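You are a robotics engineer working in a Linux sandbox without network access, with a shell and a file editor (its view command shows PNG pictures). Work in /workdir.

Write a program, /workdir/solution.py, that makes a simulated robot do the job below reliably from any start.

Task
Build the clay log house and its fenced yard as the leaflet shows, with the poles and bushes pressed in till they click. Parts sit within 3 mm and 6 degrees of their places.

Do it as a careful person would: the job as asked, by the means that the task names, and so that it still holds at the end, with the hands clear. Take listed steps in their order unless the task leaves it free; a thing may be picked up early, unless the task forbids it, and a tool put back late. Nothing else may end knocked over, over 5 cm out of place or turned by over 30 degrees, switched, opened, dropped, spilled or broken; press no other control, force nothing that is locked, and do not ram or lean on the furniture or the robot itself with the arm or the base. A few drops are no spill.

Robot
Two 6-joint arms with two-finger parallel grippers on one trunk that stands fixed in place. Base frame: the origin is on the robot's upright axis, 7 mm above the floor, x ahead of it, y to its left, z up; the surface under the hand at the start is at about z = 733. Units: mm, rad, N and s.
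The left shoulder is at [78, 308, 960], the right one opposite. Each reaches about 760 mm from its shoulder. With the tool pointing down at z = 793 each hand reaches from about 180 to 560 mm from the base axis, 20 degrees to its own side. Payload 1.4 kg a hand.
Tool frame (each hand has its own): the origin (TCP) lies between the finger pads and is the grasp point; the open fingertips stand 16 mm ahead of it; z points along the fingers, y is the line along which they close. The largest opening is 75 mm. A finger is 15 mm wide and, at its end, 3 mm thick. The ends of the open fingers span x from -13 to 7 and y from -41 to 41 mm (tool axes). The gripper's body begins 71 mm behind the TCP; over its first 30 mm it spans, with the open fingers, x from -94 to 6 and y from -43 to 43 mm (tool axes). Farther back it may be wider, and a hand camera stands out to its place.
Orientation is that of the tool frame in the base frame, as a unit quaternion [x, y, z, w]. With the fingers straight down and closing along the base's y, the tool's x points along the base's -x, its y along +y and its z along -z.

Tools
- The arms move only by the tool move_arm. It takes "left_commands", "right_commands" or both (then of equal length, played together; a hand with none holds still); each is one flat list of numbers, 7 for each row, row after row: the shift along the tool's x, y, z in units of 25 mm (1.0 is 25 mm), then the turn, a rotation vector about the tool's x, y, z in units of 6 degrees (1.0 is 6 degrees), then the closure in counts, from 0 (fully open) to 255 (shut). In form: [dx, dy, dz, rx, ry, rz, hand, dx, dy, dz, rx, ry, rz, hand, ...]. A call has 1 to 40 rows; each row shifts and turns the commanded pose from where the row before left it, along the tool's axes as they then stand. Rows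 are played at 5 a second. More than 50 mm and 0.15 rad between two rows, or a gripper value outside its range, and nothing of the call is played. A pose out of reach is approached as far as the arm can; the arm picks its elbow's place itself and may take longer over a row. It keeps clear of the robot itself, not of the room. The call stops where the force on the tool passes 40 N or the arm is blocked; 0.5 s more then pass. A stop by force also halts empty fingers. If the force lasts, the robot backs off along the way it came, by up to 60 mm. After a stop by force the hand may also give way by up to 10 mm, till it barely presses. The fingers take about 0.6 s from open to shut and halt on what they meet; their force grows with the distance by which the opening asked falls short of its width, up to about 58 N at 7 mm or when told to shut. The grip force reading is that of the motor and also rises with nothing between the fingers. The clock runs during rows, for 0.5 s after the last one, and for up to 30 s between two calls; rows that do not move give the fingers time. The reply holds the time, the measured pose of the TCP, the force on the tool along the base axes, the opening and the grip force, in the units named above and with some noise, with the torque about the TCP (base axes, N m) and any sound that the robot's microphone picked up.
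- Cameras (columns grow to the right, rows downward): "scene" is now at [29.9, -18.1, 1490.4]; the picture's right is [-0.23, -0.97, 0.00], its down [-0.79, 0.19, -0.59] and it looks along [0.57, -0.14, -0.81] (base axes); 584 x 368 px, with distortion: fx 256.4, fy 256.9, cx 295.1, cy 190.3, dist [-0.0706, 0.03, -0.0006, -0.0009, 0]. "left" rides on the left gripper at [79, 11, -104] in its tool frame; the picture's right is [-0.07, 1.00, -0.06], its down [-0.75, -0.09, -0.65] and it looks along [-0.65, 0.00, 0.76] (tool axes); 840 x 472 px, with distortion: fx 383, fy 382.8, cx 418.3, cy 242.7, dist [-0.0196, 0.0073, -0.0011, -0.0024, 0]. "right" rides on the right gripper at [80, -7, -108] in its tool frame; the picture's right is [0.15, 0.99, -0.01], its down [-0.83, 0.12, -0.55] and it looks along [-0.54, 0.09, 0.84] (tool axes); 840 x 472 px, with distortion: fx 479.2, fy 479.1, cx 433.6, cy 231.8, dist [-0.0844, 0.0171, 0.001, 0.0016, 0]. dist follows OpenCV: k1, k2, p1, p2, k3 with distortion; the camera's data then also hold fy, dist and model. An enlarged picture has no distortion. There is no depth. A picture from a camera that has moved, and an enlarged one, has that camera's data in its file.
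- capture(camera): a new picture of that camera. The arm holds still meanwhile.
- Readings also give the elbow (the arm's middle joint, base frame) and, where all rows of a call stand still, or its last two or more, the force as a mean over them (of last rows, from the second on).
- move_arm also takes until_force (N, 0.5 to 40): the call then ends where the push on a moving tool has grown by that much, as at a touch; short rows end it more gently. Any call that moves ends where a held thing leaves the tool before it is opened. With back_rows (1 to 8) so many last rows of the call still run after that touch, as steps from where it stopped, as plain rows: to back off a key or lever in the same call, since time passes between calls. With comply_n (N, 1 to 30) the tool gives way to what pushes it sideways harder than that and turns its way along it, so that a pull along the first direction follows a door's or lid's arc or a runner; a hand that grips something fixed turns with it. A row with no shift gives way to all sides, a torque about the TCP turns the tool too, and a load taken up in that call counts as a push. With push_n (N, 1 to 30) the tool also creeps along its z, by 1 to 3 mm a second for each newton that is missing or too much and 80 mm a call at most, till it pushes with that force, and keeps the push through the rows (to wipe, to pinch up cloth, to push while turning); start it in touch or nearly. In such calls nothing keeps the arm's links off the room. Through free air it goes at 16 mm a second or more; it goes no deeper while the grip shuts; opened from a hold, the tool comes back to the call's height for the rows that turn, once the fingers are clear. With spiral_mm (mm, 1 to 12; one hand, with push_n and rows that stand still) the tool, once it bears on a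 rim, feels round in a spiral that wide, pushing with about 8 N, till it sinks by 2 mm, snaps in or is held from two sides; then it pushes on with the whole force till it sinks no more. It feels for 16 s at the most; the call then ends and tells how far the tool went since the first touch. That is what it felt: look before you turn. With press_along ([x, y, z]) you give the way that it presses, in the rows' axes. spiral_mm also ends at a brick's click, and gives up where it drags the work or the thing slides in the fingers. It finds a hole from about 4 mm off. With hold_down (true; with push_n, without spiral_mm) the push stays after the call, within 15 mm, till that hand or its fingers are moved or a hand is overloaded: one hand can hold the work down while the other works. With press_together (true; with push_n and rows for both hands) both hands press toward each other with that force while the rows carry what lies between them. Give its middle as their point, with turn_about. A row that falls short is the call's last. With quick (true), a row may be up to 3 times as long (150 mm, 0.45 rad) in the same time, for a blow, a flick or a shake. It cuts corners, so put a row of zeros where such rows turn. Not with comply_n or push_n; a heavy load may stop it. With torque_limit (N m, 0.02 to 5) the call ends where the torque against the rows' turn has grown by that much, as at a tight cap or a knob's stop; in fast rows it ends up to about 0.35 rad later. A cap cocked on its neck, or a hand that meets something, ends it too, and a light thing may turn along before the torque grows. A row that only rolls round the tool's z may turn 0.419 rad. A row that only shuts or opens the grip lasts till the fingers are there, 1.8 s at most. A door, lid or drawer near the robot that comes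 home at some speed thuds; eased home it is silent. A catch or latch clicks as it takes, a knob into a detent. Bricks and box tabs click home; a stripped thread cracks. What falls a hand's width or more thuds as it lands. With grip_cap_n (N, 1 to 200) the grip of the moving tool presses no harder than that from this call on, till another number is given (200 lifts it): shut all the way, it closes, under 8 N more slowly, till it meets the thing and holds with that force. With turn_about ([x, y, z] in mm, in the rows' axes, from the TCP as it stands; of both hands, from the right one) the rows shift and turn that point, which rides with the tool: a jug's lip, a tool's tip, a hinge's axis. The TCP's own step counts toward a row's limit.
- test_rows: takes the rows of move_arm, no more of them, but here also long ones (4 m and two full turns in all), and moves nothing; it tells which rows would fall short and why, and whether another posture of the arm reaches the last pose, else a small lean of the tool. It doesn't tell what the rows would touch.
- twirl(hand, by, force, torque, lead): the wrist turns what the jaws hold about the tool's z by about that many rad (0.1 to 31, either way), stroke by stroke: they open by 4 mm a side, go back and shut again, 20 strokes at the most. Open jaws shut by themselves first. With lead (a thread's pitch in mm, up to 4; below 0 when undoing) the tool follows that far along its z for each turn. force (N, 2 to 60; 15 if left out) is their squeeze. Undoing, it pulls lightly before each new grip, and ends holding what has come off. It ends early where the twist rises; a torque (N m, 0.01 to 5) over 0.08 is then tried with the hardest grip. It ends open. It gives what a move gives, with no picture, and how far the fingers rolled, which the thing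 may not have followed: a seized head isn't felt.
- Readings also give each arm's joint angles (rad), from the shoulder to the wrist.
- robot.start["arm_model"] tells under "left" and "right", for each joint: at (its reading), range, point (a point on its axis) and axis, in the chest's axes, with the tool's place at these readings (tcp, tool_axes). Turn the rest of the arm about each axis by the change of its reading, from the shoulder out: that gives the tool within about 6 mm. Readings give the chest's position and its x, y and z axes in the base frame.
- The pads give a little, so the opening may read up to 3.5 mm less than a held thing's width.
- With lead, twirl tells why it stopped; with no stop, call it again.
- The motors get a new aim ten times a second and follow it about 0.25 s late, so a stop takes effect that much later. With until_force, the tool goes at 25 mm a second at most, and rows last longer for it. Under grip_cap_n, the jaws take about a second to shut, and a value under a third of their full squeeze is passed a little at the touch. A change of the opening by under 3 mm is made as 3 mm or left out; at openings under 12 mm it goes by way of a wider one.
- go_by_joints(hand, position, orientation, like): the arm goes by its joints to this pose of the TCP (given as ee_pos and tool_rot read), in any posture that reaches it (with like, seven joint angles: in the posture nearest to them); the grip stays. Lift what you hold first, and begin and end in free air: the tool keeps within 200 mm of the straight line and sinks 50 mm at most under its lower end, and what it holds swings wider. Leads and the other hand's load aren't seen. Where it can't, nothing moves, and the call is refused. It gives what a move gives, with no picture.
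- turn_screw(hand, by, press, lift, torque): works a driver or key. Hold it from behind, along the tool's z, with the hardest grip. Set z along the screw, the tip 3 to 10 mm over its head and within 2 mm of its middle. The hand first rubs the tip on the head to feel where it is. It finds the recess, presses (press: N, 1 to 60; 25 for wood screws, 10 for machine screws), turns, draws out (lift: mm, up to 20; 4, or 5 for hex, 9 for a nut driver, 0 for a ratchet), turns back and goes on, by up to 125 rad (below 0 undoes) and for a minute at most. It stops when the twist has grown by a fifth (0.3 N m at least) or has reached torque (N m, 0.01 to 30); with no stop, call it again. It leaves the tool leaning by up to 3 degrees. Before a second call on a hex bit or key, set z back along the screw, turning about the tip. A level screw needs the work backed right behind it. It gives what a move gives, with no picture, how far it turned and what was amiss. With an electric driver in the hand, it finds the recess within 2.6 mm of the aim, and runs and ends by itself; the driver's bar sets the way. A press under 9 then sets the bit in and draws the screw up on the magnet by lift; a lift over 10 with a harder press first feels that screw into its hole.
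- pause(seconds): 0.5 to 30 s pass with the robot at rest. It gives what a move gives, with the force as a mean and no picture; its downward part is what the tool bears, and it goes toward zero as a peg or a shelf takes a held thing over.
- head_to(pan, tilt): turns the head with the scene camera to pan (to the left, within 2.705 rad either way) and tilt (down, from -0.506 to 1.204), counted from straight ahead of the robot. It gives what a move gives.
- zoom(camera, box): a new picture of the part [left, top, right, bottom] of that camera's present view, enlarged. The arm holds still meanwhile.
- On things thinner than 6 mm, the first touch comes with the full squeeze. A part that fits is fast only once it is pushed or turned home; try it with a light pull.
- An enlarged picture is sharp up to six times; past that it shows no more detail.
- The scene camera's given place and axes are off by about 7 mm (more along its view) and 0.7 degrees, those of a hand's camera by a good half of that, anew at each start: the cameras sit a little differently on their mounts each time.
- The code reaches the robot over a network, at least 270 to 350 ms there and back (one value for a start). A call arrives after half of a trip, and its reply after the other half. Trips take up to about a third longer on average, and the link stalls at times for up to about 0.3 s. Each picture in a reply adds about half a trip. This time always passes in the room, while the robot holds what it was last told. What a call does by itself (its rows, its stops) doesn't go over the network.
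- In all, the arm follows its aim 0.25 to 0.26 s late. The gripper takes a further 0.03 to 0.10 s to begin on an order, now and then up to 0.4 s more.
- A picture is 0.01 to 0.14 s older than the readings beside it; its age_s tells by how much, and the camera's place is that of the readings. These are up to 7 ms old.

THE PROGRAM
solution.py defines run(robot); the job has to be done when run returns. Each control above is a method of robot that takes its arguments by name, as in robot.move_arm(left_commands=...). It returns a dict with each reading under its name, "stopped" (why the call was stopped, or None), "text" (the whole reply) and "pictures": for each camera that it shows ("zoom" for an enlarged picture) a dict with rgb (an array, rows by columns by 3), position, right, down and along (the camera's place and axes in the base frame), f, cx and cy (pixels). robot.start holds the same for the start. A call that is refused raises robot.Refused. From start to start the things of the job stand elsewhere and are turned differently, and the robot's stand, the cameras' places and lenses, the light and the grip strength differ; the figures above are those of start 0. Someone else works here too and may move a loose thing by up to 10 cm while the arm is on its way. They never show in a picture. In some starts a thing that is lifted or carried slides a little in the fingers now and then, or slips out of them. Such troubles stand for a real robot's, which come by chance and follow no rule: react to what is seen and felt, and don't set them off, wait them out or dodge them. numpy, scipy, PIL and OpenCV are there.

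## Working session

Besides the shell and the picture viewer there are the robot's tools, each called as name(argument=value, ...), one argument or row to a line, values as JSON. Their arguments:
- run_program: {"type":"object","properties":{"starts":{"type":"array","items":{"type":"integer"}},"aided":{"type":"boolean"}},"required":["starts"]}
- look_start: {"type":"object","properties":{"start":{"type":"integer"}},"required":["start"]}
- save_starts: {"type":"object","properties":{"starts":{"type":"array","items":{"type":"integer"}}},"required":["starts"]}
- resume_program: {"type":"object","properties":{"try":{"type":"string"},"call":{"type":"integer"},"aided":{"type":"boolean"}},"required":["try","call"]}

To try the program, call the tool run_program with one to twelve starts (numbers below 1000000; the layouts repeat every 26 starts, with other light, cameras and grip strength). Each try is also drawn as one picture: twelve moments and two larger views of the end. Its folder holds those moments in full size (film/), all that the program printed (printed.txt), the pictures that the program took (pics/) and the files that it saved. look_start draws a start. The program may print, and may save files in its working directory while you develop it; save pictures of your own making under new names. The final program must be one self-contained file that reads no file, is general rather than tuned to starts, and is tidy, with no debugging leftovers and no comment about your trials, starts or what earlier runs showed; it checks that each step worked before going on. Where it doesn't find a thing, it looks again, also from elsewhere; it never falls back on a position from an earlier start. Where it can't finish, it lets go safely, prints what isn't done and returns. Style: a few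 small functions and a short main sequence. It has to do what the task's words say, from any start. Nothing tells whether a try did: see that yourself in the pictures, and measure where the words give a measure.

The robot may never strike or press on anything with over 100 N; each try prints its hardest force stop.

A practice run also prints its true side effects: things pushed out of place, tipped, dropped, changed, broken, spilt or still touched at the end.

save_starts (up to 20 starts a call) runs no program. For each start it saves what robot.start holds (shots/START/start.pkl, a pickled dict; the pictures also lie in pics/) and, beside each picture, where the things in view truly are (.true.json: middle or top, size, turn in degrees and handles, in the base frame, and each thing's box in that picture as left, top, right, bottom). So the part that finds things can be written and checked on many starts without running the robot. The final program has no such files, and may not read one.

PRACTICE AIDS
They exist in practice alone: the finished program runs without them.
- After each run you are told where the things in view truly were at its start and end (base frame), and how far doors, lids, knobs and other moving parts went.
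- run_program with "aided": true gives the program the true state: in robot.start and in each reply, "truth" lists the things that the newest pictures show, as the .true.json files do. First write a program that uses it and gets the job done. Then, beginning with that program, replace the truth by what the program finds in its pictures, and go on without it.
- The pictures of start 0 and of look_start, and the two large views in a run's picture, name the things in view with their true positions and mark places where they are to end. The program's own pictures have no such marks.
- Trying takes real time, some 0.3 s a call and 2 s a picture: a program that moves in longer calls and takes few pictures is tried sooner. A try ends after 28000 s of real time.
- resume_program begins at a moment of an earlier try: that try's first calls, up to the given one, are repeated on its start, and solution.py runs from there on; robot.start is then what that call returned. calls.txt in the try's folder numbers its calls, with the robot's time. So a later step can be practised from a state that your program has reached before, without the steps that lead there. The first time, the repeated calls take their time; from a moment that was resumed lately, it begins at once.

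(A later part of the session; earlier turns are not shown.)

View /workdir/v/a.png

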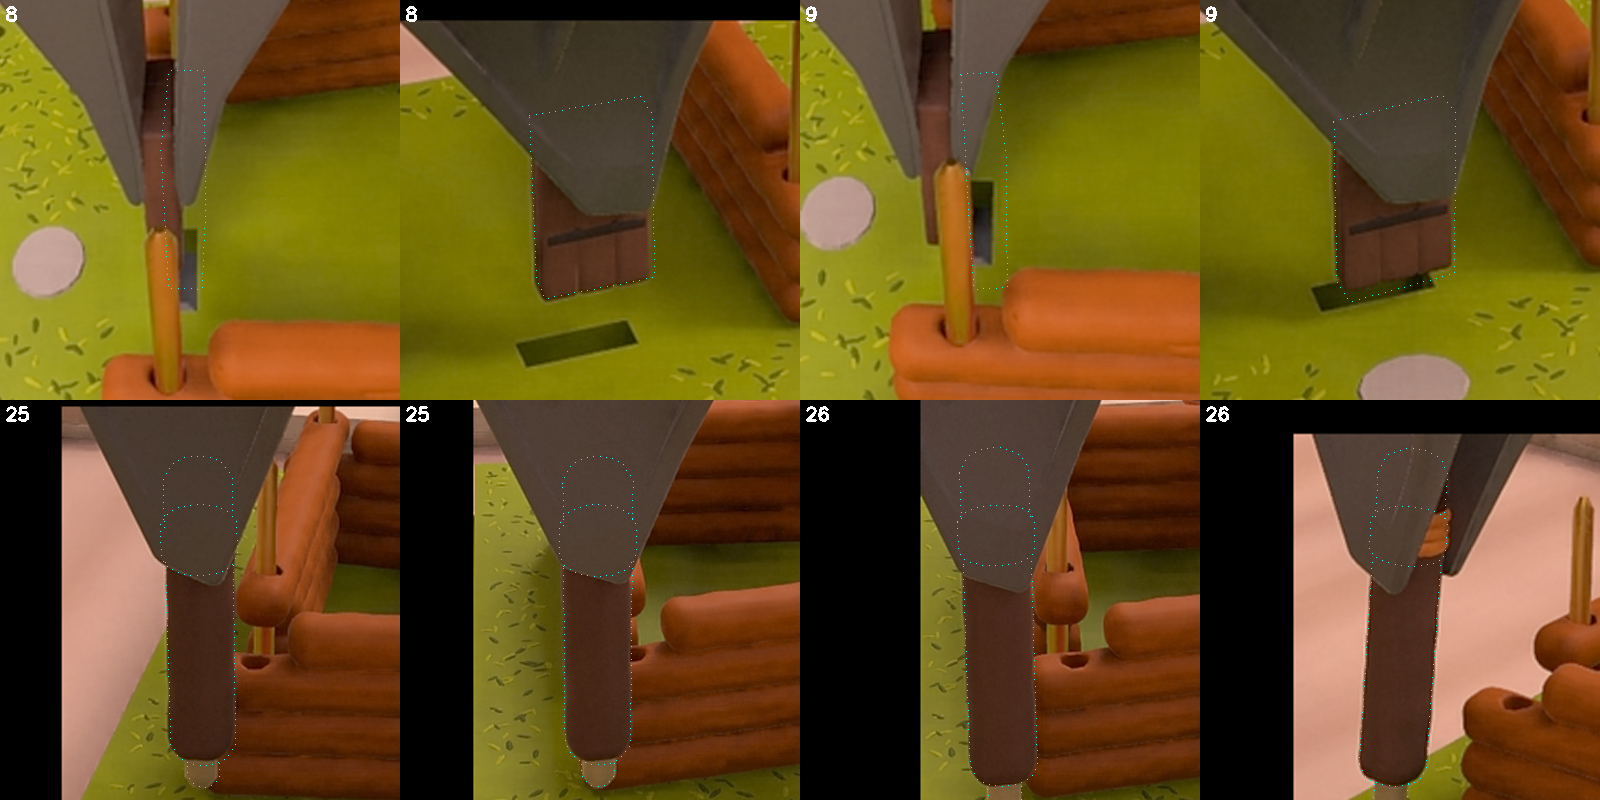

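```bash
cd /workdir && wc -l src/*.py dev/*.py && cat mk.sh && cat src/a_geometry.py src/b_parts.py
```

```text
    76 src/a_geometry.py
   122 src/b_parts.py
   246 src/c_views.py
   107 src/d_outlines.py
   266 src/e_arm.py
   162 src/f_survey.py
   197 src/g_plans.py
   248 src/h_hands.py
    19 dev/an5.py
    24 dev/an6.py
    41 dev/base.py
    21 dev/cal0.py
    52 dev/dbg.py
    19 dev/e1.py
    16 dev/e2.py
    15 dev/e3.py
    22 dev/e4.py
    26 dev/e5.py
    17 dev/e6.py
    34 dev/e7.py
    36 dev/e8.py
    42 dev/env.py
    53 dev/kin.py
    11 dev/m1.py
     6 dev/m2.py
    29 dev/m3.py
    24 dev/mock.py
    65 dev/reg0.py
    10 dev/t1.py
     2 dev/t10.py
    27 dev/t2.py
    23 dev/t3.py
    13 dev/t4.py
     8 dev/t5.py
    16 dev/t6.py
    35 dev/t7.py
    14 dev/t8.py
    25 dev/t9.py
     7 dev/v0.py
  2176 total
#!/bin/bash
# mk.sh [run call]
cd /workdir; cat src/*.py ${MAIN:-} dev/dbg.py > solution.py
if [ -n "$1" ]; then echo "RESUME=('$1',$2)" >> solution.py; else echo "RESUME=None" >> solution.py; fi
python3 -c "compile(open('solution.py').read(),'s','exec')"
"""Builds the clay log house and its fenced yard, in the leaflet's order.

The head camera finds the lawn and the parts. The lawn's speckles then serve as the target that calibrates both
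arms and that ties each close picture to the work. One hand carries a part, the other watches it from the side.
Lengths are in mm, joint angles in rad, other angles in degrees. Poses are 4 x 4 matrices.
"""
from collections import Counter
from functools import cached_property, lru_cache
from itertools import chain, product

import cv2
import numpy as np
from numpy.linalg import inv, norm
from scipy.optimize import least_squares
from scipy.spatial.transform import Rotation


class Trouble(Exception):
    """A step did not work out."""


# ---------------------------------------------------------------- poses

def shift(x=0.0, y=0.0, z=0.0):
    pose = np.eye(4)
    pose[:3, 3] = x, y, z
    return pose


def turn(axis, degrees):
    i, j = {'x': (1, 2), 'y': (2, 0), 'z': (0, 1)}[axis]
    pose, angle = np.eye(4), np.radians(degrees)
    pose[i, i] = pose[j, j] = np.cos(angle)
    pose[j, i], pose[i, j] = np.sin(angle), -np.sin(angle)
    return pose


def twist(vector):
    """The pose that a shift and a rotation vector stand for."""
    pose = shift(*vector[:3])
    pose[:3, :3] = cv2.Rodrigues(np.radians(vector[3:6]))[0]
    return pose


def untwist(pose):
    return np.r_[pose[:3, 3], np.degrees(Rotation.from_matrix(pose[:3, :3]).as_rotvec())]


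def apply(pose, points):
    return np.asarray(points, float) @ pose[:3, :3].T + pose[:3, 3]


def nudged(pose, vector):
    """The pose, shifted and turned about its own origin along the outer axes."""
    return shift(*pose[:3, 3]) @ twist(vector) @ shift(*-pose[:3, 3]) @ pose


def difference(pose, other):
    """The nudge that takes other to pose."""
    return np.r_[pose[:3, 3] - other[:3, 3], untwist(pose @ inv(other))[3:]]


def heading(vector):
    return np.degrees(np.arctan2(vector[1], vector[0]))


def upright(pose):
    return shift(*pose[:3, 3]) @ turn('z', heading(pose[:, 0]))


def unit(vectors):
    return vectors / np.maximum(norm(vectors, axis=-1, keepdims=True), 1e-9)


DOWN = turn('y', 180)


# ---------------------------------------------------------------- the parts
# A shape is a list of convex pieces, each given by its corner points. A part's x runs along it, its y through it
# and its z upward, from the middle of the face on which it sits.

def rod(start, end, radius, cap, flat=1.0):
    """A bar along x or z with rounded ends; flat narrows it across y."""
    start, end = np.array(start, float), np.array(end, float)
    along, angles = unit(end - start), np.radians(np.arange(0, 360, 22.5))
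    ring = radius * (np.outer(np.cos(angles), (0, 1, 0)) + flat * np.outer(np.sin(angles), np.cross(along, (0, 1, 0))))
    return np.vstack([tip + sign * along * cap * inset + ring * (1 - cap / radius * lack)
                      for tip, sign in ((start, 1), (end, -1)) for inset, lack in ((0, 0.8), (0.3, 0.27), (0.85, 0))])


def block(xs, ys, zs):
    return np.array(list(product(xs, ys, zs)), float)


def prism(outline, half):
    return np.array([(x, y, z) for x, z in outline for y in (-half, half)], float)


def logs(start, end, *courses):
    return [rod((start, 0, 9 * k + 4.5), (end, 0, 9 * k + 4.5), 5.5, 3.8, 0.85) for k in courses]


def peg(x, length):
    return rod((x, 0, -length), (x, 0, 2), 3, 1.8)


def fence(half, pickets):
    return ([rod((x, 0, 0), (x, 0, 31), 4.5, 3) for x in (-half, half)]
            + [rod((x, 0, 3.5), (x, 0, 27.5), 3.2, 2.8) for x in pickets]
            + [rod((-half, 0, z), (half, 0, z), 1.8, 1) for z in (10.5, 21.5)])


def gable_top():
    return ([prism([(side * 52, 27), (side * 5.5, 62.5), (side * 5.5, 27)], 5.1) for side in (-1, 1)]
            + [block((-6, 6), (-5, 5), (27, 53))])


def roof_slopes():
    outline = np.array([(60.6, 0), (63, 3.3), (0, 51), (0, 45.7)])
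    return [prism(outline * (side, 1), 25)[:, [1, 0, 2]] for side in (-1, 1)]


def roof_moss():
    outline = np.array([(59, 6), (60.5, 8), (5, 49.5), (5, 46.5)])
    verges = [prism(outline * (side, 1), 2.5)[:, [1, 0, 2]] + (22.5, 0, 0) for side in (-1, 1)]
    return [np.vstack([block((-25, 25), (-6, 6), (48, 60)), block((-23, 23), (-4, 4), (62.3,))]), *verges]


def ball():
    rings = ((0, 4), (4, 8), (8, 10.8), (12, 11.4), (16, 10), (19.5, 7), (22, 2.5))
    return np.array([(r * np.cos(a), r * np.sin(a), z) for z, r in rings for a in np.radians(np.arange(0, 360, 18))])


def patch(x, y, half_x, half_y):
    return block((x - half_x, x + half_x), (y - half_y, y + half_y), (RACK_TOP,))


RACK_TOP, LAWN_THICKNESS = 14, 18
SLOTS = list(product((-68, 68), (-87, -29, 29, 87)))
WALLS = ('lower side wall', 'window wall', 'plain end wall', 'doorway wall', 'gable')
SHAPES = {  # pieces by their stuff; later ones show in front of earlier ones
    'lower side wall': {'clay': logs(-43, 43, 0, 1, 2) + logs(-27, 27, 3)},
    'window wall': {'clay': logs(-43, 43, 0, 1) + logs(-27, 27, 2)},
    'plain end wall': {'clay': logs(-36, 36, 0, 1, 2) + logs(-52, 52, 3)},
    'doorway wall': {'clay': logs(-36, -11, 0, 1, 2) + logs(11, 36, 0, 1, 2) + logs(-52, 52, 3)},
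    'gable': {'clay': logs(-36, 36, 0, 1) + logs(-52, 52, 2) + gable_top()},
    'door': {'dark': [block((-10, 10), (-3, 3), (-8, 26))]},
    'short fence': {'wood': [peg(-19, 8), peg(19, 8)], 'fence': fence(19, [0])},
    'long fence': {'wood': [peg(-36, 8), peg(36, 8)], 'fence': fence(36, [-12, 12])},
    'pole': {'wood': [peg(0, 7)], 'dark': [rod((0, 0, 0), (0, 0, 42), 6, 2.5), rod((0, 0, 40), (0, 0, 60), 6, 4)],
             'fence': [rod((0, 0, 41.5), (0, 0, 48.5), 6.7, 1)]},
    'bush': {'wood': [peg(0, 7)], 'roses': [ball()]},
    'beam': {'wood': [rod((-47.5, 0, 5), (47.5, 0, 5), 5, 1)]},
    'roof half': {'tile': roof_slopes(), 'moss': roof_moss()},
    'wall rack': {'wood': [patch(0, 0, 140, 120)], 'dark': [patch(x, y, 53, 6.2) for x, y in SLOTS]},
    'yard rack': {'wood': [patch(0, 0, 140, 120)],
                  'dark': [patch(78.5, -37.5, 49, 3), patch(25.5, -91.5, 3, 3), patch(90.5, -91.5, 3, 3)]},
    'lawn': {'moss': [block((-95, 95), (-100, 100), (-LAWN_THICKNESS, 0))]},
    'dowel': {'wood': [rod((0, 0, 0), (0, 0, 60), 2, 2)]},
    'table': {'wood': [block((0, 1000), (-900, 900), (-300, 0))]},
    'trunk': {'dark': [block((-100, 165), (-415, 415), (868, 897))]},
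    'room wall': {'paint': [block((-700, 700), (0, 500), (-500, 900))]},
}
TONES = {  # least and most redness and brightness, beside the lawn's
    'clay': ((0.7, -0.35), (1.3, 0)), 'fence': ((0.55, -0.2), (1.1, 0.3)), 'dark': ((0.45, -0.6), (1, -0.15)),
    'wood': ((0.35, -0.05), (0.75, 0.3)), 'tile': ((0.45, -0.3), (1, 0.1)), 'moss': ((-0.2, -0.2), (0.15, 0.1)),
    'roses': ((0, -0.2), (1.1, 0.15))}
SEATS = {  # where parts stand in the racks
    'wall rack': [(WALLS, shift(x, y, 5)) for x, y in SLOTS],
    'yard rack': [((kind,), shift(x, y, RACK_TOP)) for kind, xs, y in (
        ('long fence', (-85, 20), 15.5), ('door', (108,), 15.5), ('short fence', (-102, -24.5), -39),
        ('pole', (-99, -44), -91.5)) for x in xs],
}



def pair(x, y, z=0, yaw=0):
    return [shift(side * x, y, z) @ turn('z', yaw) for side in (-1, 1)]


STEPS = [  # the leaflet's steps: each part with its place on the lawn
    [('lower side wall', place) for place in pair(42, 38, 0, 90)],
    [('door', shift(0, 5))],
    [('doorway wall', shift(0, 5)), ('plain end wall', shift(0, 71))],
    [('short fence', place) for place in pair(43, -86)] + [('long fence', place) for place in pair(82, -12, 0, 90)],
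    [('bush', place) for place in pair(42, -48)] + [('pole', place) for place in pair(82, 84)],
    [('window wall', place) for place in pair(42, 38, 36, 90)],
    [('gable', shift(0, y, 36)) for y in (5, 71)],
    [('beam', shift(0, 38, 89) @ turn('z', 90))],
    [('roof half', shift(0, 38 + side * 25.3, 58) @ turn('z', side * 90)) for side in (-1, 1)],
]
KIT = [kind for step in STEPS for kind, _ in step]
RESTS = {  # how a part may lie on a flat top, and the turns in which to look for it
    'roof half': [(np.eye(4), range(0, 360, 8))],
    **{kind: [(np.eye(4), range(0, 180, 4))] for kind in WALLS},
    'beam': [(np.eye(4), range(0, 180, 3))],
    'bush': [(np.eye(4), [0])],
}
```

```bash
cd /workdir && cat src/c_views.py src/d_outlines.py
```

```text
# ---------------------------------------------------------------- pictures

class View:
    """A picture without distortion, with its lens matrix and its camera's pose."""

    def __init__(self, rgb, lens, pose):
        self.rgb, self.lens, self.pose = rgb, lens, pose
        self.cover = None

    @cached_property
    def colours(self):
        """Redness, blueness and, with less weight, brightness; shade changes them little."""
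        return np.log(blur(self.rgb, 0.6) + 12) @ np.float32([[1, -1, 0], [0, -0.7, 0.7], [0.15, 0.2, 0.05]]).T

    def mask(self, pieces):
        image = np.zeros(self.rgb.shape[:2], np.uint8)
        for piece in pieces:
            if apply(inv(self.pose), piece)[:, 2].min() > 5:
                cv2.fillConvexPoly(image, cv2.convexHull(self.project(piece).round().astype(np.int32)), 1)
        return image

    def hide(self, pieces):
        """Marks what other things take up of the picture."""
        self.cover = cv2.dilate(self.mask(pieces), np.ones((5, 5)))

    def project(self, points):
        rays = apply(inv(self.pose), points) @ self.lens.T
        return rays[..., :2] / np.maximum(rays[..., 2:], 5)

    def ray(self, pixels):
        pixels = np.asarray(pixels, float)
        return unit(np.insert(pixels, 2, 1, -1) @ inv(self.lens).T @ self.pose[:3, :3].T)

    def ground(self, pixels, height):
        rays = self.ray(pixels)
        return self.pose[:3, 3] + rays * (height - self.pose[2, 3]) / np.minimum(rays[..., 2:], -0.01)

    def scale(self, point):
        """Pixels to the mm at a point."""
        return self.lens[0, 0] / max(apply(inv(self.pose), point)[2], 20)

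    def flat(self, plane, half, step):
        """The picture laid onto a square of a plane, and the map from there to its own pixels."""
        grid = [[step, 0, -half], [0, step, -half], [0, 0, 1]]
        mapping = self.lens @ (inv(self.pose) @ plane)[:3, [0, 1, 3]] @ grid
        size = round(2 * half / step) + 1
        flags = cv2.INTER_LINEAR | cv2.WARP_INVERSE_MAP
        return cv2.warpPerspective(self.rgb, mapping, (size, size), flags=flags), mapping

    def locate(self, points, pixels, guess):
        """The pose, near a guess, of a thing whose points show at these pixels."""
        start = untwist(inv(self.pose) @ guess)[:, None]
        _, turning, place = cv2.solvePnP(points, pixels, self.lens, None, np.radians(start[3:]), start[:3].copy(), True)
        return self.pose @ twist(np.r_[place.ravel(), np.degrees(turning.ravel())])


def as_view(picture):
    pose = shift(*picture['position'])
    pose[:3, :3] = Rotation.from_matrix(np.c_[picture['right'], picture['down'], picture['along']]).as_matrix()
    lens = np.array([[picture['f'], 0, picture['cx']], [0, picture['f'], picture['cy']], [0, 0, 1]])
    return View(picture['rgb'], lens, pose)


def enlarge(robot, camera, whole, point, times):
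    """A new picture round a point, so many times larger than the camera's whole view."""
    size = np.array(robot.start['pictures'][camera]['rgb'].shape[1::-1])
    half = size / 2 / np.clip(times, 1, 6)
    middle = np.clip(whole.project(point), half, size - half)
    box = np.r_[middle - half, middle + half].round(2).tolist()
    return as_view(robot.zoom(camera=camera, box=box)['pictures']['zoom'])


def blur(image, sigma):
    return cv2.GaussianBlur(image.astype(np.float32), (0, 0), sigma)


def sample(image, pixels, outside=0):
    pixels = np.asarray(pixels, np.float32)
    values = cv2.remap(image, pixels.reshape(len(pixels), -1, 2), None, cv2.INTER_LINEAR, borderValue=outside)
    return values.reshape(pixels.shape[:-1] + image.shape[2:])


def summit(scores):
    """Column and row of the highest score, to a fraction of a pixel."""
    inner = scores[1:-1, 1:-1]
    row, column = np.add(np.unravel_index(inner.argmax(), inner.shape), 1)
    before, top, after = np.c_[scores[row, column - 1:column + 2], scores[row - 1:row + 2, column]]
    return [column, row] + vertex(before, top, after)


def vertex(before, top, after):
    return np.clip((before - after) / (2 * np.minimum(before - 2 * top + after, -1e-6)), -1, 1)


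def through(mapping, pixels):
    return cv2.perspectiveTransform(np.array([pixels], float), mapping)[0]


class Head:
    """The scene camera."""

    def __init__(self, robot):
        self.robot, self.correction = robot, np.eye(4)
        robot.head_to(pan=0, tilt=1.05)
        self.whole = self.overview()

    def overview(self):
        rows, columns = self.robot.start['pictures']['scene']['rgb'].shape[:2]
        return as_view(self.robot.zoom(camera='scene', box=[0, 0, columns, rows])['pictures']['zoom'])

    def look(self, point, times):
        view = enlarge(self.robot, 'scene', self.whole, point, times)
        view.pose = self.correction @ view.pose
        return view

    def survey(self, height):
        """The table as if seen straight from above, at 1 mm a pixel, pieced together from enlarged pictures."""
        whole = self.overview()
        whole.pose = self.correction @ whole.pose
        x, y, z = whole.pose[:3, 3]
        lens = np.array([[z - height, 0, 800 - y], [0, z - height, 880 - x], [0, 0, 1]])
        plan = View(None, lens, shift(x, y, z) @ turn('z', 90) @ DOWN)
        wide, _ = repaint(whole, plan)
        plan.rgb, best = wide.copy(), 0
        for ahead, left in product((270, 500, 720), (-520, -160, 200, 560)):
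            tile, margin = repaint(self.look((ahead, left, height), 4), plan)
            tile = np.dstack([matched(tile[..., k], wide[..., k], margin > 8) for k in range(3)])
            plan.rgb[margin > best] = tile[margin > best]
            best = np.maximum(best, margin)
        return plan


def repaint(view, plan):
    """A picture turned into the plan's, and how far each pixel lies from its border."""
    mapping = view.lens @ view.pose[:3, :3].T @ plan.pose[:3, :3] @ inv(plan.lens)
    margin = cv2.distanceTransform(np.pad(np.ones(np.subtract(view.rgb.shape[:2], 4), np.uint8), 2), cv2.DIST_C, 3)
    flags = cv2.INTER_LINEAR | cv2.WARP_INVERSE_MAP
    return [cv2.warpPerspective(image, mapping, (1520, 730), flags=flags) for image in (view.rgb, margin)]


def matched(channel, model, where):
    """A colour channel, exposed like the model's."""
    gain = np.median((model[where] + 1.0) / (channel[where] + 1.0))
    return np.clip(channel * gain, 0, 255).astype(np.uint8)


# ---------------------------------------------------------------- the lawn

HOLES = np.array([(side * x, y, 0.0) for side in (-1, 1)
                  for x, y in ((62, -86), (24, -86), (82, -48), (42, -48), (82, 24), (82, 84))])
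STONES = np.array([(1.5, -88, 0), (-1.5, -66, 0), (1.5, -44, 0), (-1.5, -22, 0)])
DOWELS = np.array([(x, y, 0.0) for x in (-42, 42) for y in (5, 71)])
GRAIN = 0.4  # mm a pixel in maps of the lawn


def speckles(rgb):
    light = np.log(rgb[..., :2].sum(2) + 20.0)
    return np.clip(blur(light, 0.8) - blur(light, 3), -0.15, 0.15)


def spot_lawn(view):
    """Roughly where the lawn's top is: the greenest square, with its stones to the front."""
    plane, half, step = shift(450, 0, 755), 400, 2
    rgb = view.flat(plane, half, step)[0] + 10.0
    green = blur(np.log(rgb[..., 1] / rgb[..., 0]) + 0.3 * np.log(rgb[..., 1] / rgb[..., 2]), 1.5)
    _, level, _, (column, row) = cv2.minMaxLoc(cv2.blur(green, (75, 75)))
    mask = (green > (level + np.median(green)) / 2).astype(np.uint8)
    labels = cv2.connectedComponents(cv2.morphologyEx(mask, cv2.MORPH_OPEN, np.ones((9, 9))))[1]
    counts = np.bincount(labels[max(row - 30, 0):row + 30, max(column - 30, 0):column + 30].ravel(), minlength=2)
    middle, size, angle = cv2.minAreaRect(np.argwhere(labels == counts[1:].argmax() + 1)[:, ::-1])
    if not 160 < step * min(size) <= step * max(size) < 250:
        raise Trouble('the lawn is not in sight')
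    poses = [plane @ shift(*np.multiply(middle, step) - half) @ turn('z', angle + k) for k in (0, 90, 180, 270)]
    spots = [((apply(inv(plane) @ pose, STONES) + half) / step).round().astype(int) for pose in poses]
    return poses[np.argmin([green[at[:, 1], at[:, 0]].mean() for at in spots])]


class Lawn:
    """The lawn's pose, and the pattern of its grass by which any picture of it is located."""

    def __init__(self, head):
        self.pose = spot_lawn(head.whole)
        view = head.look(self.pose[:3, 3], 5.5)
        self.pose = spot_lawn(view)
        for reach in (20, 6, 3):
            self.pose = self.by_holes(view, reach)
        self.pattern = speckles(view.flat(self.pose, 100, GRAIN)[0])

    def move_to(self, pose):
        self.pose = shift(z=(self.pose - pose)[2, 3]) @ upright(pose)

    def by_holes(self, view, reach):
        rgb, mapping = view.flat(self.pose, 120, GRAIN)
        shade = np.clip(rgb[..., 1] / cv2.medianBlur(rgb[..., 1], 51).clip(1), 0.45, 0.9).astype(np.float32)
        hole = blur(np.hypot(*np.mgrid[-14:15, -14:15]) > 3.35 / GRAIN, 1)
        scores = cv2.matchTemplate(shade, hole, cv2.TM_CCOEFF_NORMED)
        corners = ((HOLES[:, :2] + 120) / GRAIN).round().astype(int) - 14 - reach
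        found = [summit(scores[j:j + 2 * reach + 1, i:i + 2 * reach + 1]) + (i + 14, j + 14) for i, j in corners]
        pose = self.agreed(view, HOLES, found, mapping, self.pose, 3, 7)
        if pose is None:
            raise Trouble("the lawn's holes are not in sight")
        return pose

    @staticmethod
    def agreed(view, points, found, mapping, guess, slack, quorum):
        """The pose on which most of the matches agree, or None."""
        if len(points) < quorum:
            return None
        points, found = np.array(points, float), np.array(found, float)
        good = cv2.findHomography(points[:, :2] / GRAIN, found, cv2.RANSAC, slack, maxIters=5000)[1].ravel() > 0
        if good.sum() < quorum or np.linalg.eigvalsh(np.cov(points[good, :2].T))[0] < 100:
            return None
        return view.locate(points[good], through(mapping, found[good]), guess)

    def by_patches(self, view, guess, reach, slack):
        rgb, mapping = view.flat(guess, 100 + reach * GRAIN, GRAIN)
        seen, points, found = speckles(rgb), [], []
        for j, i in product(range(6, 464, 19), range(18, 452, 18)):
            patch = self.pattern[j:j + 33, i:i + 33]
            scores = cv2.matchTemplate(seen[j:j + 33 + 2 * reach, i:i + 33 + 2 * reach], patch, cv2.TM_CCOEFF_NORMED)
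            if patch.std() > 0.015 and 0.55 < scores[1:-1, 1:-1].max() < 0.999:
                points.append(((i + 16) * GRAIN - 100, (j + 16) * GRAIN - 100, 0))
                found.append(summit(scores) + (i + 16, j + 16))
        return self.agreed(view, points, found, mapping, guess, slack, 25)

    def by_keypoints(self, view):
        rgb, mapping = view.flat(self.pose, 260, GRAIN)
        sift = cv2.SIFT_create(8000)
        (known, marks), (seen, candidates) = [sift.detectAndCompute((128 + 800 * image).astype(np.uint8), None)
                                              for image in (self.pattern, speckles(rgb))]
        if len(seen) < 20:
            return None
        pairs = [a for a, b in cv2.BFMatcher().knnMatch(marks, candidates, 2) if a.distance < 0.8 * b.distance]
        points = [(*np.multiply(known[pair.queryIdx].pt, GRAIN) - 100, 0) for pair in pairs]
        return self.agreed(view, points, [seen[pair.trainIdx].pt for pair in pairs], mapping, self.pose, 4, 10)

    def seen_in(self, view):
        """The lawn's pose as this picture has it, or None."""
        pose = self.by_patches(view, self.pose, 20, 2)
        if pose is None:
            pose = self.by_keypoints(view)
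        for reach, slack in ((8, 2), (3, 1)):
            pose = None if pose is None else self.by_patches(view, pose, reach, slack)
        return pose


# ---------------------------------------------------------------- finding shapes by their outlines

def pieces_of(kind, pose):
    return [apply(pose, piece) for pieces in SHAPES[kind].values() for piece in pieces]


def outline(view, kind, pose, spacing):
    """Points along a shape's outline in a picture, with their outward directions there and their stuff."""
    stuffs = np.array([k for k, pieces in enumerate(SHAPES[kind].values()) for _ in pieces])
    scale, points, normals, owners, hulls = view.scale(pose[:3, 3]), [], [], [], []
    for owner, corners in enumerate(pieces_of(kind, pose)):
        pixels = view.project(corners)
        order = cv2.convexHull(pixels.astype(np.float32), returnPoints=False).ravel()
        sides = pixels[np.roll(order, -1)] - pixels[order]
        run = np.cumsum([0, *norm(sides, axis=1)])
        share, side = np.modf(np.interp(np.arange(1e-3, run[-1], spacing * scale), run, range(len(run))))
        side, outward = side.astype(int), unit(sides[:, ::-1] * (1, -1))
        start, end = corners[order[side]], corners[np.roll(order, -1)[side]]
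        points.append(start + share[:, None] * (end - start))
        normals.append(outward[side])
        owners += [owner] * len(side)
        hulls.append((outward, (outward * pixels[order]).sum(1)))
    points, normals, owners = np.vstack(points), np.vstack(normals), np.array(owners)
    beside, free = view.project(points) + 0.8 * scale * normals, np.ones(len(points), bool)
    for owner, (outward, levels) in enumerate(hulls):
        free &= ((beside @ outward.T - levels).max(1) > 0.1 * scale) | (stuffs[owners] > stuffs[owner])
    return points[free], normals[free], stuffs[owners[free]]


@lru_cache(4)
def edge_field(view, shrink, pixel):
    """The direction of the edge at each pixel of the shrunken picture, as a vector at the doubled angle."""
    colours = blur(cv2.resize(view.colours, None, fx=shrink, fy=shrink, interpolation=cv2.INTER_AREA), 0.6)
    down, right = np.gradient(colours, pixel, axis=(0, 1))
    field = np.dstack([(right ** 2 - down ** 2).sum(2), 2 * (right * down).sum(2)])
    field /= (right ** 2 + down ** 2).sum(2, keepdims=True) + 0.018 ** 2
    return field.astype(np.float32)


def search(view, kind, poses, reach, pixel=1.5):
    """Slides the outline from each pose by up to so many mm; gives the best scores with their poses, best first."""
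    shrink = 1 / pixel / view.scale(poses[0][:3, 3])
    field, steps, found = edge_field(view, shrink, pixel).copy(), int(reach / pixel) + 1, []
    field[cv2.resize(view.cover, field.shape[1::-1]) > 0] = 0
    for pose in poses:
        points, normals, _ = outline(view, kind, pose, pixel)
        pixels = (view.project(points) * shrink + (shrink - 1) / 2).round().astype(int)
        low, size = pixels.min(0), np.ptp(pixels, axis=0) + 1
        template = np.zeros((size[1], size[0], 2), np.float32)
        np.add.at(template, tuple((pixels - low).T[::-1]), np.c_[normals ** 2 @ (1, -1), 2 * normals.prod(1)])
        start = np.clip(low - steps, -size // 2, field.shape[1::-1])
        span = np.maximum(np.minimum(low + steps, field.shape[1::-1] - size // 2) - start, 2) + size
        window = cv2.warpAffine(field, np.c_[np.eye(2), -start], span.tolist(), flags=cv2.INTER_NEAREST)
        scores = cv2.matchTemplate(window, template, cv2.TM_CCORR) / len(points)
        middle = points.mean(0)
        moved = view.ground(view.project(middle) + (start + summit(scores) - low) / shrink, middle[2])
        found.append((scores.max(), shift(*moved - middle) @ pose))
    return sorted(found, key=lambda entry: -entry[0])


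def edges_near(view, kind, pose, floor, reach):
    """For each point of the visible outline, how far outside it the shape's colour ends, and how clearly."""
    scale = view.scale(pose[:3, 3])
    points, normals, stuffs = outline(view, kind, pose, 1.2)
    pixels = view.project(points)
    free = (points[:, 2] > floor) & (sample(view.cover, pixels + normals * scale, 1) == 0)
    points, normals, stuffs, pixels = points[free], normals[free], stuffs[free], pixels[free]
    if len(points) == 0:
        return points, normals, np.zeros(0), np.zeros(0)
    step = max(0.2, 0.5 / scale)
    count = int(reach / step) + 5
    offsets = step * np.arange(-count, count + 1)
    profiles = sample(view.colours, pixels[:, None] + scale * offsets[:, None] * normals[:, None])
    unlike = np.zeros(profiles.shape[:2])
    for stuff in set(stuffs):
        own = profiles[stuffs == stuff]
        inner = own[:, abs(offsets + 1.5).argmin()]
        tones = np.array_split(inner[inner[:, 0].argsort()], 3 if list(SHAPES[kind])[stuff] == 'roses' else 1)
        unlike[stuffs == stuff] = np.min([norm(own - np.median(tone, 0), axis=2) for tone in tones if len(tone)], 0)
    rise = unlike[:, 5:-1] - unlike[:, 1:-5]
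    before, top, after = rise[:, :-2], rise[:, 1:-1].clip(0), rise[:, 2:]
    clear = (top >= np.maximum(before, after)) * top / (top + 0.08) / (1 + (unlike[:, :-8] / 0.4) ** 2)
    best = np.arange(len(points)), (clear / (1 + (offsets[4:-4] / reach) ** 2)).argmax(1)
    return points, normals, offsets[4:-4][best[1]] + step * vertex(before[best], top[best], after[best]), clear[best]


def fit(views, kind, guess, spread, floor=0, reaches=(4, 3, 2, 1.5)):
    """The pose that best suits the pictures and a guess with this spread, and how much of the outline shows."""
    pose, firmness = guess, np.diag(1.0 / np.square(spread))
    for reach in reaches:
        slopes, offsets, clear = [], [], []
        for view in views:
            points, normals, gaps, strengths = edges_near(view, kind, pose, floor, reach)
            own = apply(inv(pose), points)
            moves = [view.project(apply(pose @ twist(0.01 * axis), own)) - view.project(points) for axis in np.eye(6)]
            slopes.append((moves * normals).sum(2).T / 0.01 / view.scale(pose[:3, 3]))
            offsets.append(gaps)
            clear.append(strengths)
        slopes, offsets, clear = np.vstack(slopes), np.concatenate(offsets), np.concatenate(clear)
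        change, pull = np.zeros(6), firmness @ untwist(inv(pose) @ guess)
        for slack in reach * np.array([1, 0.5, 0.35, 0.35]):
            weighted = slopes.T * clear / (1 + ((offsets - slopes @ change) / slack) ** 2) ** 2 * 2
            change = np.linalg.solve(weighted @ slopes + firmness, weighted @ offsets + pull)
        pose = pose @ twist(change)
    return (clear * (abs(offsets - slopes @ change) < 1)).sum() / (len(clear) + 10), pose
```

```bash
cd /workdir && cat src/e_arm.py
```

```text
# ---------------------------------------------------------------- the arms

UPPER_ARM, FOREARM, FOREARM_BEND, WRIST = 264, 252.24, 0.2402, 74
HAND = shift(44, 0, 166.3)
JOINT_LOW = np.array([-2.58, -1.53, 0.3, -1.53, 0.04, -2.05])
JOINT_HIGH = np.array([3.0, 2.05, 3.05, 1.53, 3.1, 2.05])
STIFFNESS = np.array([80e3, 80e3, 80e3, 10e3, 10e3, 10e3])  # N mm / rad
LAG = np.array([0.005, 0.013, 0.006, 0.006, 0.010, 0.007])  # by which friction holds the joints back
PLAY = np.array([0.0015, 0.004, 0.002, 0.008, 0.008, 0.005])  # within which it is of no use to correct them


class Arm:
    """One arm with its gripper and camera. Poses and angles are the true ones unless they are called read."""

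    def __init__(self, robot, name):
        self.robot, self.name = robot, name
        self.side = 1 if name == 'right' else -1
        self.shoulder = self.read_shoulder = np.array([60, -300 * self.side, 960.0])
        self.offsets = np.zeros(6)
        self.opening, self.load = 75, None
        self.note(robot.start)
        self.command = self.read
        camera = as_view(robot.start['pictures'][name])
        self.lens = camera.lens
        self.mount = self.read_mount = inv(self.read) @ camera.pose

    def links(self, angles):
        """The shoulder, the elbow and the two wrist joints."""
        slopes = np.cumsum(angles[1:4]) - [0, FOREARM_BEND, 0]
        steps = np.c_[np.sin(slopes), np.zeros(3), np.cos(slopes)] * [[UPPER_ARM], [FOREARM], [WRIST]]
        swing = turn('z', np.degrees(self.side * angles[0]))
        return self.shoulder + apply(swing, np.cumsum([(20, 0, 0), *steps], 0))

    def forward(self, angles):
        swing, *pitches, lean, roll = np.degrees(angles)
        wrist = shift(*self.links(angles)[-1]) @ turn('z', self.side * swing) @ turn('y', sum(pitches))
        return wrist @ turn('x', self.side * (lean - 90)) @ turn('z', self.side * roll) @ HAND

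    def inverse(self, pose):
        """The joint angles for a pose; one that is too far off is drawn in at its height."""
        x, y, z = apply(pose, -HAND[:3, 3]) - self.shoulder
        axes = turn('z', -heading((x, y))) @ pose
        pitch = np.arctan2(axes[0, 2], axes[2, 2]) % (2 * np.pi)
        up = np.clip(z - WRIST * np.cos(pitch), -500, 500)
        out = min(np.hypot(x, y) - 20 - WRIST * np.sin(pitch), np.sqrt(513 ** 2 - up ** 2))
        bend = np.arccos(max((out ** 2 + up ** 2 - UPPER_ARM ** 2 - FOREARM ** 2) / (2 * UPPER_ARM * FOREARM), -1))
        upper = np.arctan2(out, up) - np.arctan2(FOREARM * np.sin(bend), UPPER_ARM + FOREARM * np.cos(bend))
        lean, roll = -np.arcsin(np.clip(axes[1, 2], -1, 1)), np.arctan2(axes[1, 0], axes[1, 1])
        return np.array([self.side * np.arctan2(y, x), upper, bend + FOREARM_BEND,
                         pitch - upper - bend - FOREARM_BEND, np.pi / 2 + self.side * lean, self.side * roll])

    def slack(self, pose):
        """How many mm a pose lies within the arm's reach; a joint's limit counts like a lever of 200 mm."""
        angles = self.inverse(pose)
        links = self.links(angles)
        stretch = 506 - norm(links[2] - links[0]) - norm(links[3] - apply(pose, -HAND[:3, 3]))
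        return min(stretch, 200 * (np.minimum(angles - JOINT_LOW, JOINT_HIGH - angles).min() - 0.08))

    def jacobian(self, angles, held=np.eye(4)):
        """How a pose that rides with the tool is nudged by each joint."""
        here = self.forward(angles) @ held
        return np.array([difference(self.forward(angles + step) @ held, here) for step in 1e-5 * np.eye(6)]).T / 1e-5

    def adjust(self, errors):
        """Takes on the errors of the six joints (degrees), of the camera's mount (a twist) and of the shoulder."""
        self.offsets, self.mount = np.radians(errors[:6]), self.read_mount @ twist(errors[6:12])
        change = self.read_shoulder + errors[12:] - self.shoulder
        self.shoulder = self.shoulder + change
        self.read, self.command = shift(*change) @ self.read, shift(*change) @ self.command

    def note(self, reply):
        self.reply = reply
        self.read = self.forward(np.delete(reply[self.name + '_joint angles'], 2))
        self.read[:3, 3] = reply[self.name + '_ee_pos'] + self.shoulder - self.read_shoulder
        self.width = reply[self.name + '_grip_width']

    @property
    def angles(self):
        return self.inverse(self.read) + self.offsets

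    @property
    def pose(self):
        return self.forward(self.angles)

    @property
    def aim(self):
        """The joint angles last commanded."""
        return self.inverse(self.command) + self.offsets

    def jump(self, angles):
        """Goes quickly by the joints through free air."""
        target = self.forward(angles - self.offsets)
        position = target[:3, 3] - self.shoulder + self.read_shoulder
        try:
            self.note(self.robot.go_by_joints(hand=self.name, position=position.tolist(),
                                              orientation=Rotation.from_matrix(target[:3, :3]).as_quat().tolist(),
                                              like=np.insert(angles - self.offsets, 2, 0).tolist()))
            self.command = target
        except self.robot.Refused:
            self.play([angles])
        self.heed()

    def heed(self):
        if self.reply['stopped']:
            self.command = self.read
            raise Trouble(self.reply['stopped'])

    def play(self, path, **options):
        """Goes through a list of joint angles, one row each, or more where a step is too long for one."""
        rows = []
        for last, angles in zip([self.aim, *path], path):
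            for count in range(2, 200):
                poses = [self.forward(between - self.offsets) for between in np.linspace(last, angles, count)[1:]]
                steps = np.array([untwist(inv(a) @ b) for a, b in zip([self.command, *poses], poses)])
                if norm(steps[:, :3], axis=1).max() < 48 and norm(steps[:, 3:], axis=1).max() < 8.4:
                    break
            rows += [[*step[:3] / 25, *step[3:] / 6, round(255 * (1 - self.opening / 75))] for step in steps]
            self.command = poses[-1]
        for first in range(0, len(rows), 40):
            commands = {self.name + '_commands': np.ravel(rows[first:first + 40]).tolist()}
            self.note(self.robot.move_arm(**commands, **options))
            self.heed()

    def leading(self, angles, play=PLAY):
        """The command that takes the joints to these angles against their friction."""
        way = np.sign(angles - self.angles)
        lead = way * np.clip((self.aim - self.angles) * way, LAG, 3 * LAG)
        return np.where(abs(angles - self.angles) > play, angles + lead, self.aim)

    def straining(self, angles, force):
        """What has to be added to the command for the soft joints to exert a force."""
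        return np.array(force) @ self.jacobian(angles, shift(z=12))[:3] / STIFFNESS

    def line(self, start, goal, step, force=(0, 0, 0)):
        """Commands for a straight way, so many mm a row, at whose end the tool exerts a force."""
        change = difference(goal, start)
        shares = np.linspace(0, 1, int(max(norm(change) / step, norm(force) / 5)) + 2)
        path = np.array([self.inverse(nudged(start, change * share)) for share in shares])
        lead = LAG * np.clip(np.diff(path, axis=0) * len(path) / 0.01, -1, 1)
        return list(path[1:] + lead + np.outer(shares[1:], self.straining(path[-1], force)))

    def slide(self, goal, step=15, force=(0, 0, 0)):
        self.play(self.line(self.pose, goal, step, force))

    def settle(self, goal, within):
        """Corrects the tool's pose till it is within so many mm and degrees."""
        for _ in range(3):
            if (abs(difference(goal, self.pose)) > within).any():
                self.play([self.leading(self.inverse(goal))])

    def set_jaws(self, opening):
        """Takes the strain off the arm, then moves the fingers."""
        strain = abs(self.aim - self.angles).max()
        if strain > 0.03:
            self.play(list(np.linspace(self.aim, self.angles, int(strain / 0.06) + 2)[1:]))
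        self.opening = min(opening, 75)
        self.play([self.aim])

    def haul(self, way, force):
        """Drags or pushes something over the table, with the force that it turns out to need."""
        start, way = self.pose, np.append(way, 0)
        force = force * unit(way)
        for share in [*np.linspace(0, 1, int(norm(way) / 25) + 2)[1:], 1]:
            goal = shift(*share * way) @ start
            angles = self.inverse(goal)
            self.play(list(np.linspace(self.aim, angles + self.straining(angles, force), 5)[1:]))
            force = np.clip(force + 0.12 * difference(goal, self.pose)[:3], -22, 22)

    def look(self, point, radius):
        """A new picture that shows so many mm round a point."""
        whole = View(None, self.lens, self.pose @ self.mount)
        view = enlarge(self.robot, self.name, whole, point, self.lens[1, 2] / radius / whole.scale(point))
        self.read = shift(*self.shoulder - self.read_shoulder) @ view.pose @ inv(self.read_mount)
        view.pose = self.pose @ self.mount
        return view

    def gazing(self, point, distance, bearing, dip, roll=0):
        """The tool's pose from which the camera sees a point beyond the fingers, along a bearing and downward."""
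        camera = shift(*point) @ turn('z', bearing - 90) @ turn('x', -90 - dip) @ shift(z=-distance)
        return camera @ turn('z', 180 + roll) @ turn('x', -10) @ inv(self.mount)

    @property
    def parked(self):
        return shift(330, self.shoulder[1], 1190) @ turn('y', -48) @ DOWN

    def park(self):
        self.jump(self.inverse(self.parked))


# ---------------------------------------------------------------- calibration

FINGERTIPS = np.array([(6.3, -39, 15.7), (6.3, 39, 15.7)])


def fingertip_rays(views, tool):
    """The directions, in the camera's axes, of the tips of the open fingers, which alone are dull in all views."""
    light = np.max([blur(2.0 * view.rgb.max(2) - view.rgb.min(2), 1) for view in views], 0)
    view, rays = views[-1], []
    for tip, flank in zip(view.project(apply(tool, FINGERTIPS)), view.project(apply(tool, FINGERTIPS - (6, 0, 10)))):
        along = unit(tip - flank)
        offset = np.dstack(np.mgrid[:light.shape[0], :light.shape[1]][::-1]) - tip
        near = norm(offset, axis=2) < 0.17 * view.lens[0, 0]
        dark = near & (light < np.percentile(light[near], (2, 50)) @ (0.6, 0.4))
        labels = cv2.connectedComponents(dark.astype(np.uint8))[1]
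        finger = offset[labels == np.bincount(labels[dark]).argmax()]
        front = (finger @ along).max()
        end = finger[finger @ along > front - 0.005 * view.lens[0, 0]].mean(0)
        rays.append(view.ray(tip + end + along * (front - end @ along)) @ view.pose[:3, :3])
    return np.array(rays)


def varied_postures(arm, point, count):
    """Postures, as unlike as may be, in which the arm looks at a point from high over the table's middle."""
    postures = []
    for x, y, z, roll in product((170, 250, 330, 410), (-30, 50, 130, 210, 290), (1000, 1070, 1140), (-60, -20, 20, 60)):
        sight = point - (x, -arm.side * y, z)
        dip = np.degrees(np.arcsin(-unit(sight)[2]))
        pose = arm.gazing(point, norm(sight), heading(sight), dip, roll)
        angles = arm.inverse(pose)
        if dip > 35 and pose[2, 3] > 910 and arm.slack(pose) > 5 and abs(arm.links(angles)[:, 1]).max() < 340:
            postures.append(angles)
    chosen = [arm.aim]
    for _ in range(count):
        chosen.append(max(postures, key=lambda angles: norm((angles - chosen) * (2, 2, 1, 1, 1, 0.4), axis=1).min()))
    return sorted(chosen[1:], key=lambda angles: angles[5])


def sightings(arm, lawn):
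    """Joint readings, each with the lawn's pose in the camera's frame, and the directions of the fingertips."""
    found, tips = [], []
    for number, angles in enumerate(varied_postures(arm, lawn.pose[:3, 3], 9)):
        arm.jump(angles)
        view = arm.look(lawn.pose[:3, 3], 140)
        seen = lawn.seen_in(view)
        if seen is not None:
            found.append((arm.angles, inv(view.pose) @ seen))
        if number % 3 == 2:
            tips.append(arm.look(apply(arm.pose, FINGERTIPS.mean(0)), 38))
    if len(found) < 4:
        raise Trouble(f'the {arm.name} camera does not make out the lawn')
    rays = fingertip_rays(tips, arm.pose)
    arm.park()
    return found, rays


def calibrate(arms, head, lawn):
    """Finds the errors of the joints' readings and of the cameras' places, with the lawn's true pose."""
    data = [sightings(arm, lawn) for arm in arms]
    by_head, level = lawn.pose, upright(lawn.pose)

    def misfits(values):
        lawn.pose = level @ shift(*values[30:33]) @ turn('z', values[33])
        out = [values[30:] / (10, 10, 10, 0.8)]
        for arm, (found, rays), errors in zip(arms, data, values[:30].reshape(2, 15)):
            arm.adjust(errors)
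            out.append(errors / np.repeat((3, 6, 0.3, 8, 1.5), (6, 3, 3, 2, 1)))
            out.append((unit(apply(inv(arm.mount), FINGERTIPS)) - rays).ravel() / 0.002)
            out += [difference(arm.forward(angles + arm.offsets), lawn.pose @ inv(arm.mount @ seen))
                    / np.repeat((1, 0.2), 3) for angles, seen in found]
        return np.concatenate(out)

    rough = least_squares(misfits, np.zeros(34), loss='soft_l1', f_scale=3, ftol=1e-3).x
    misfits(least_squares(misfits, rough, loss='cauchy', f_scale=3, ftol=1e-4).x)
    head.correction = lawn.pose @ inv(by_head)
```

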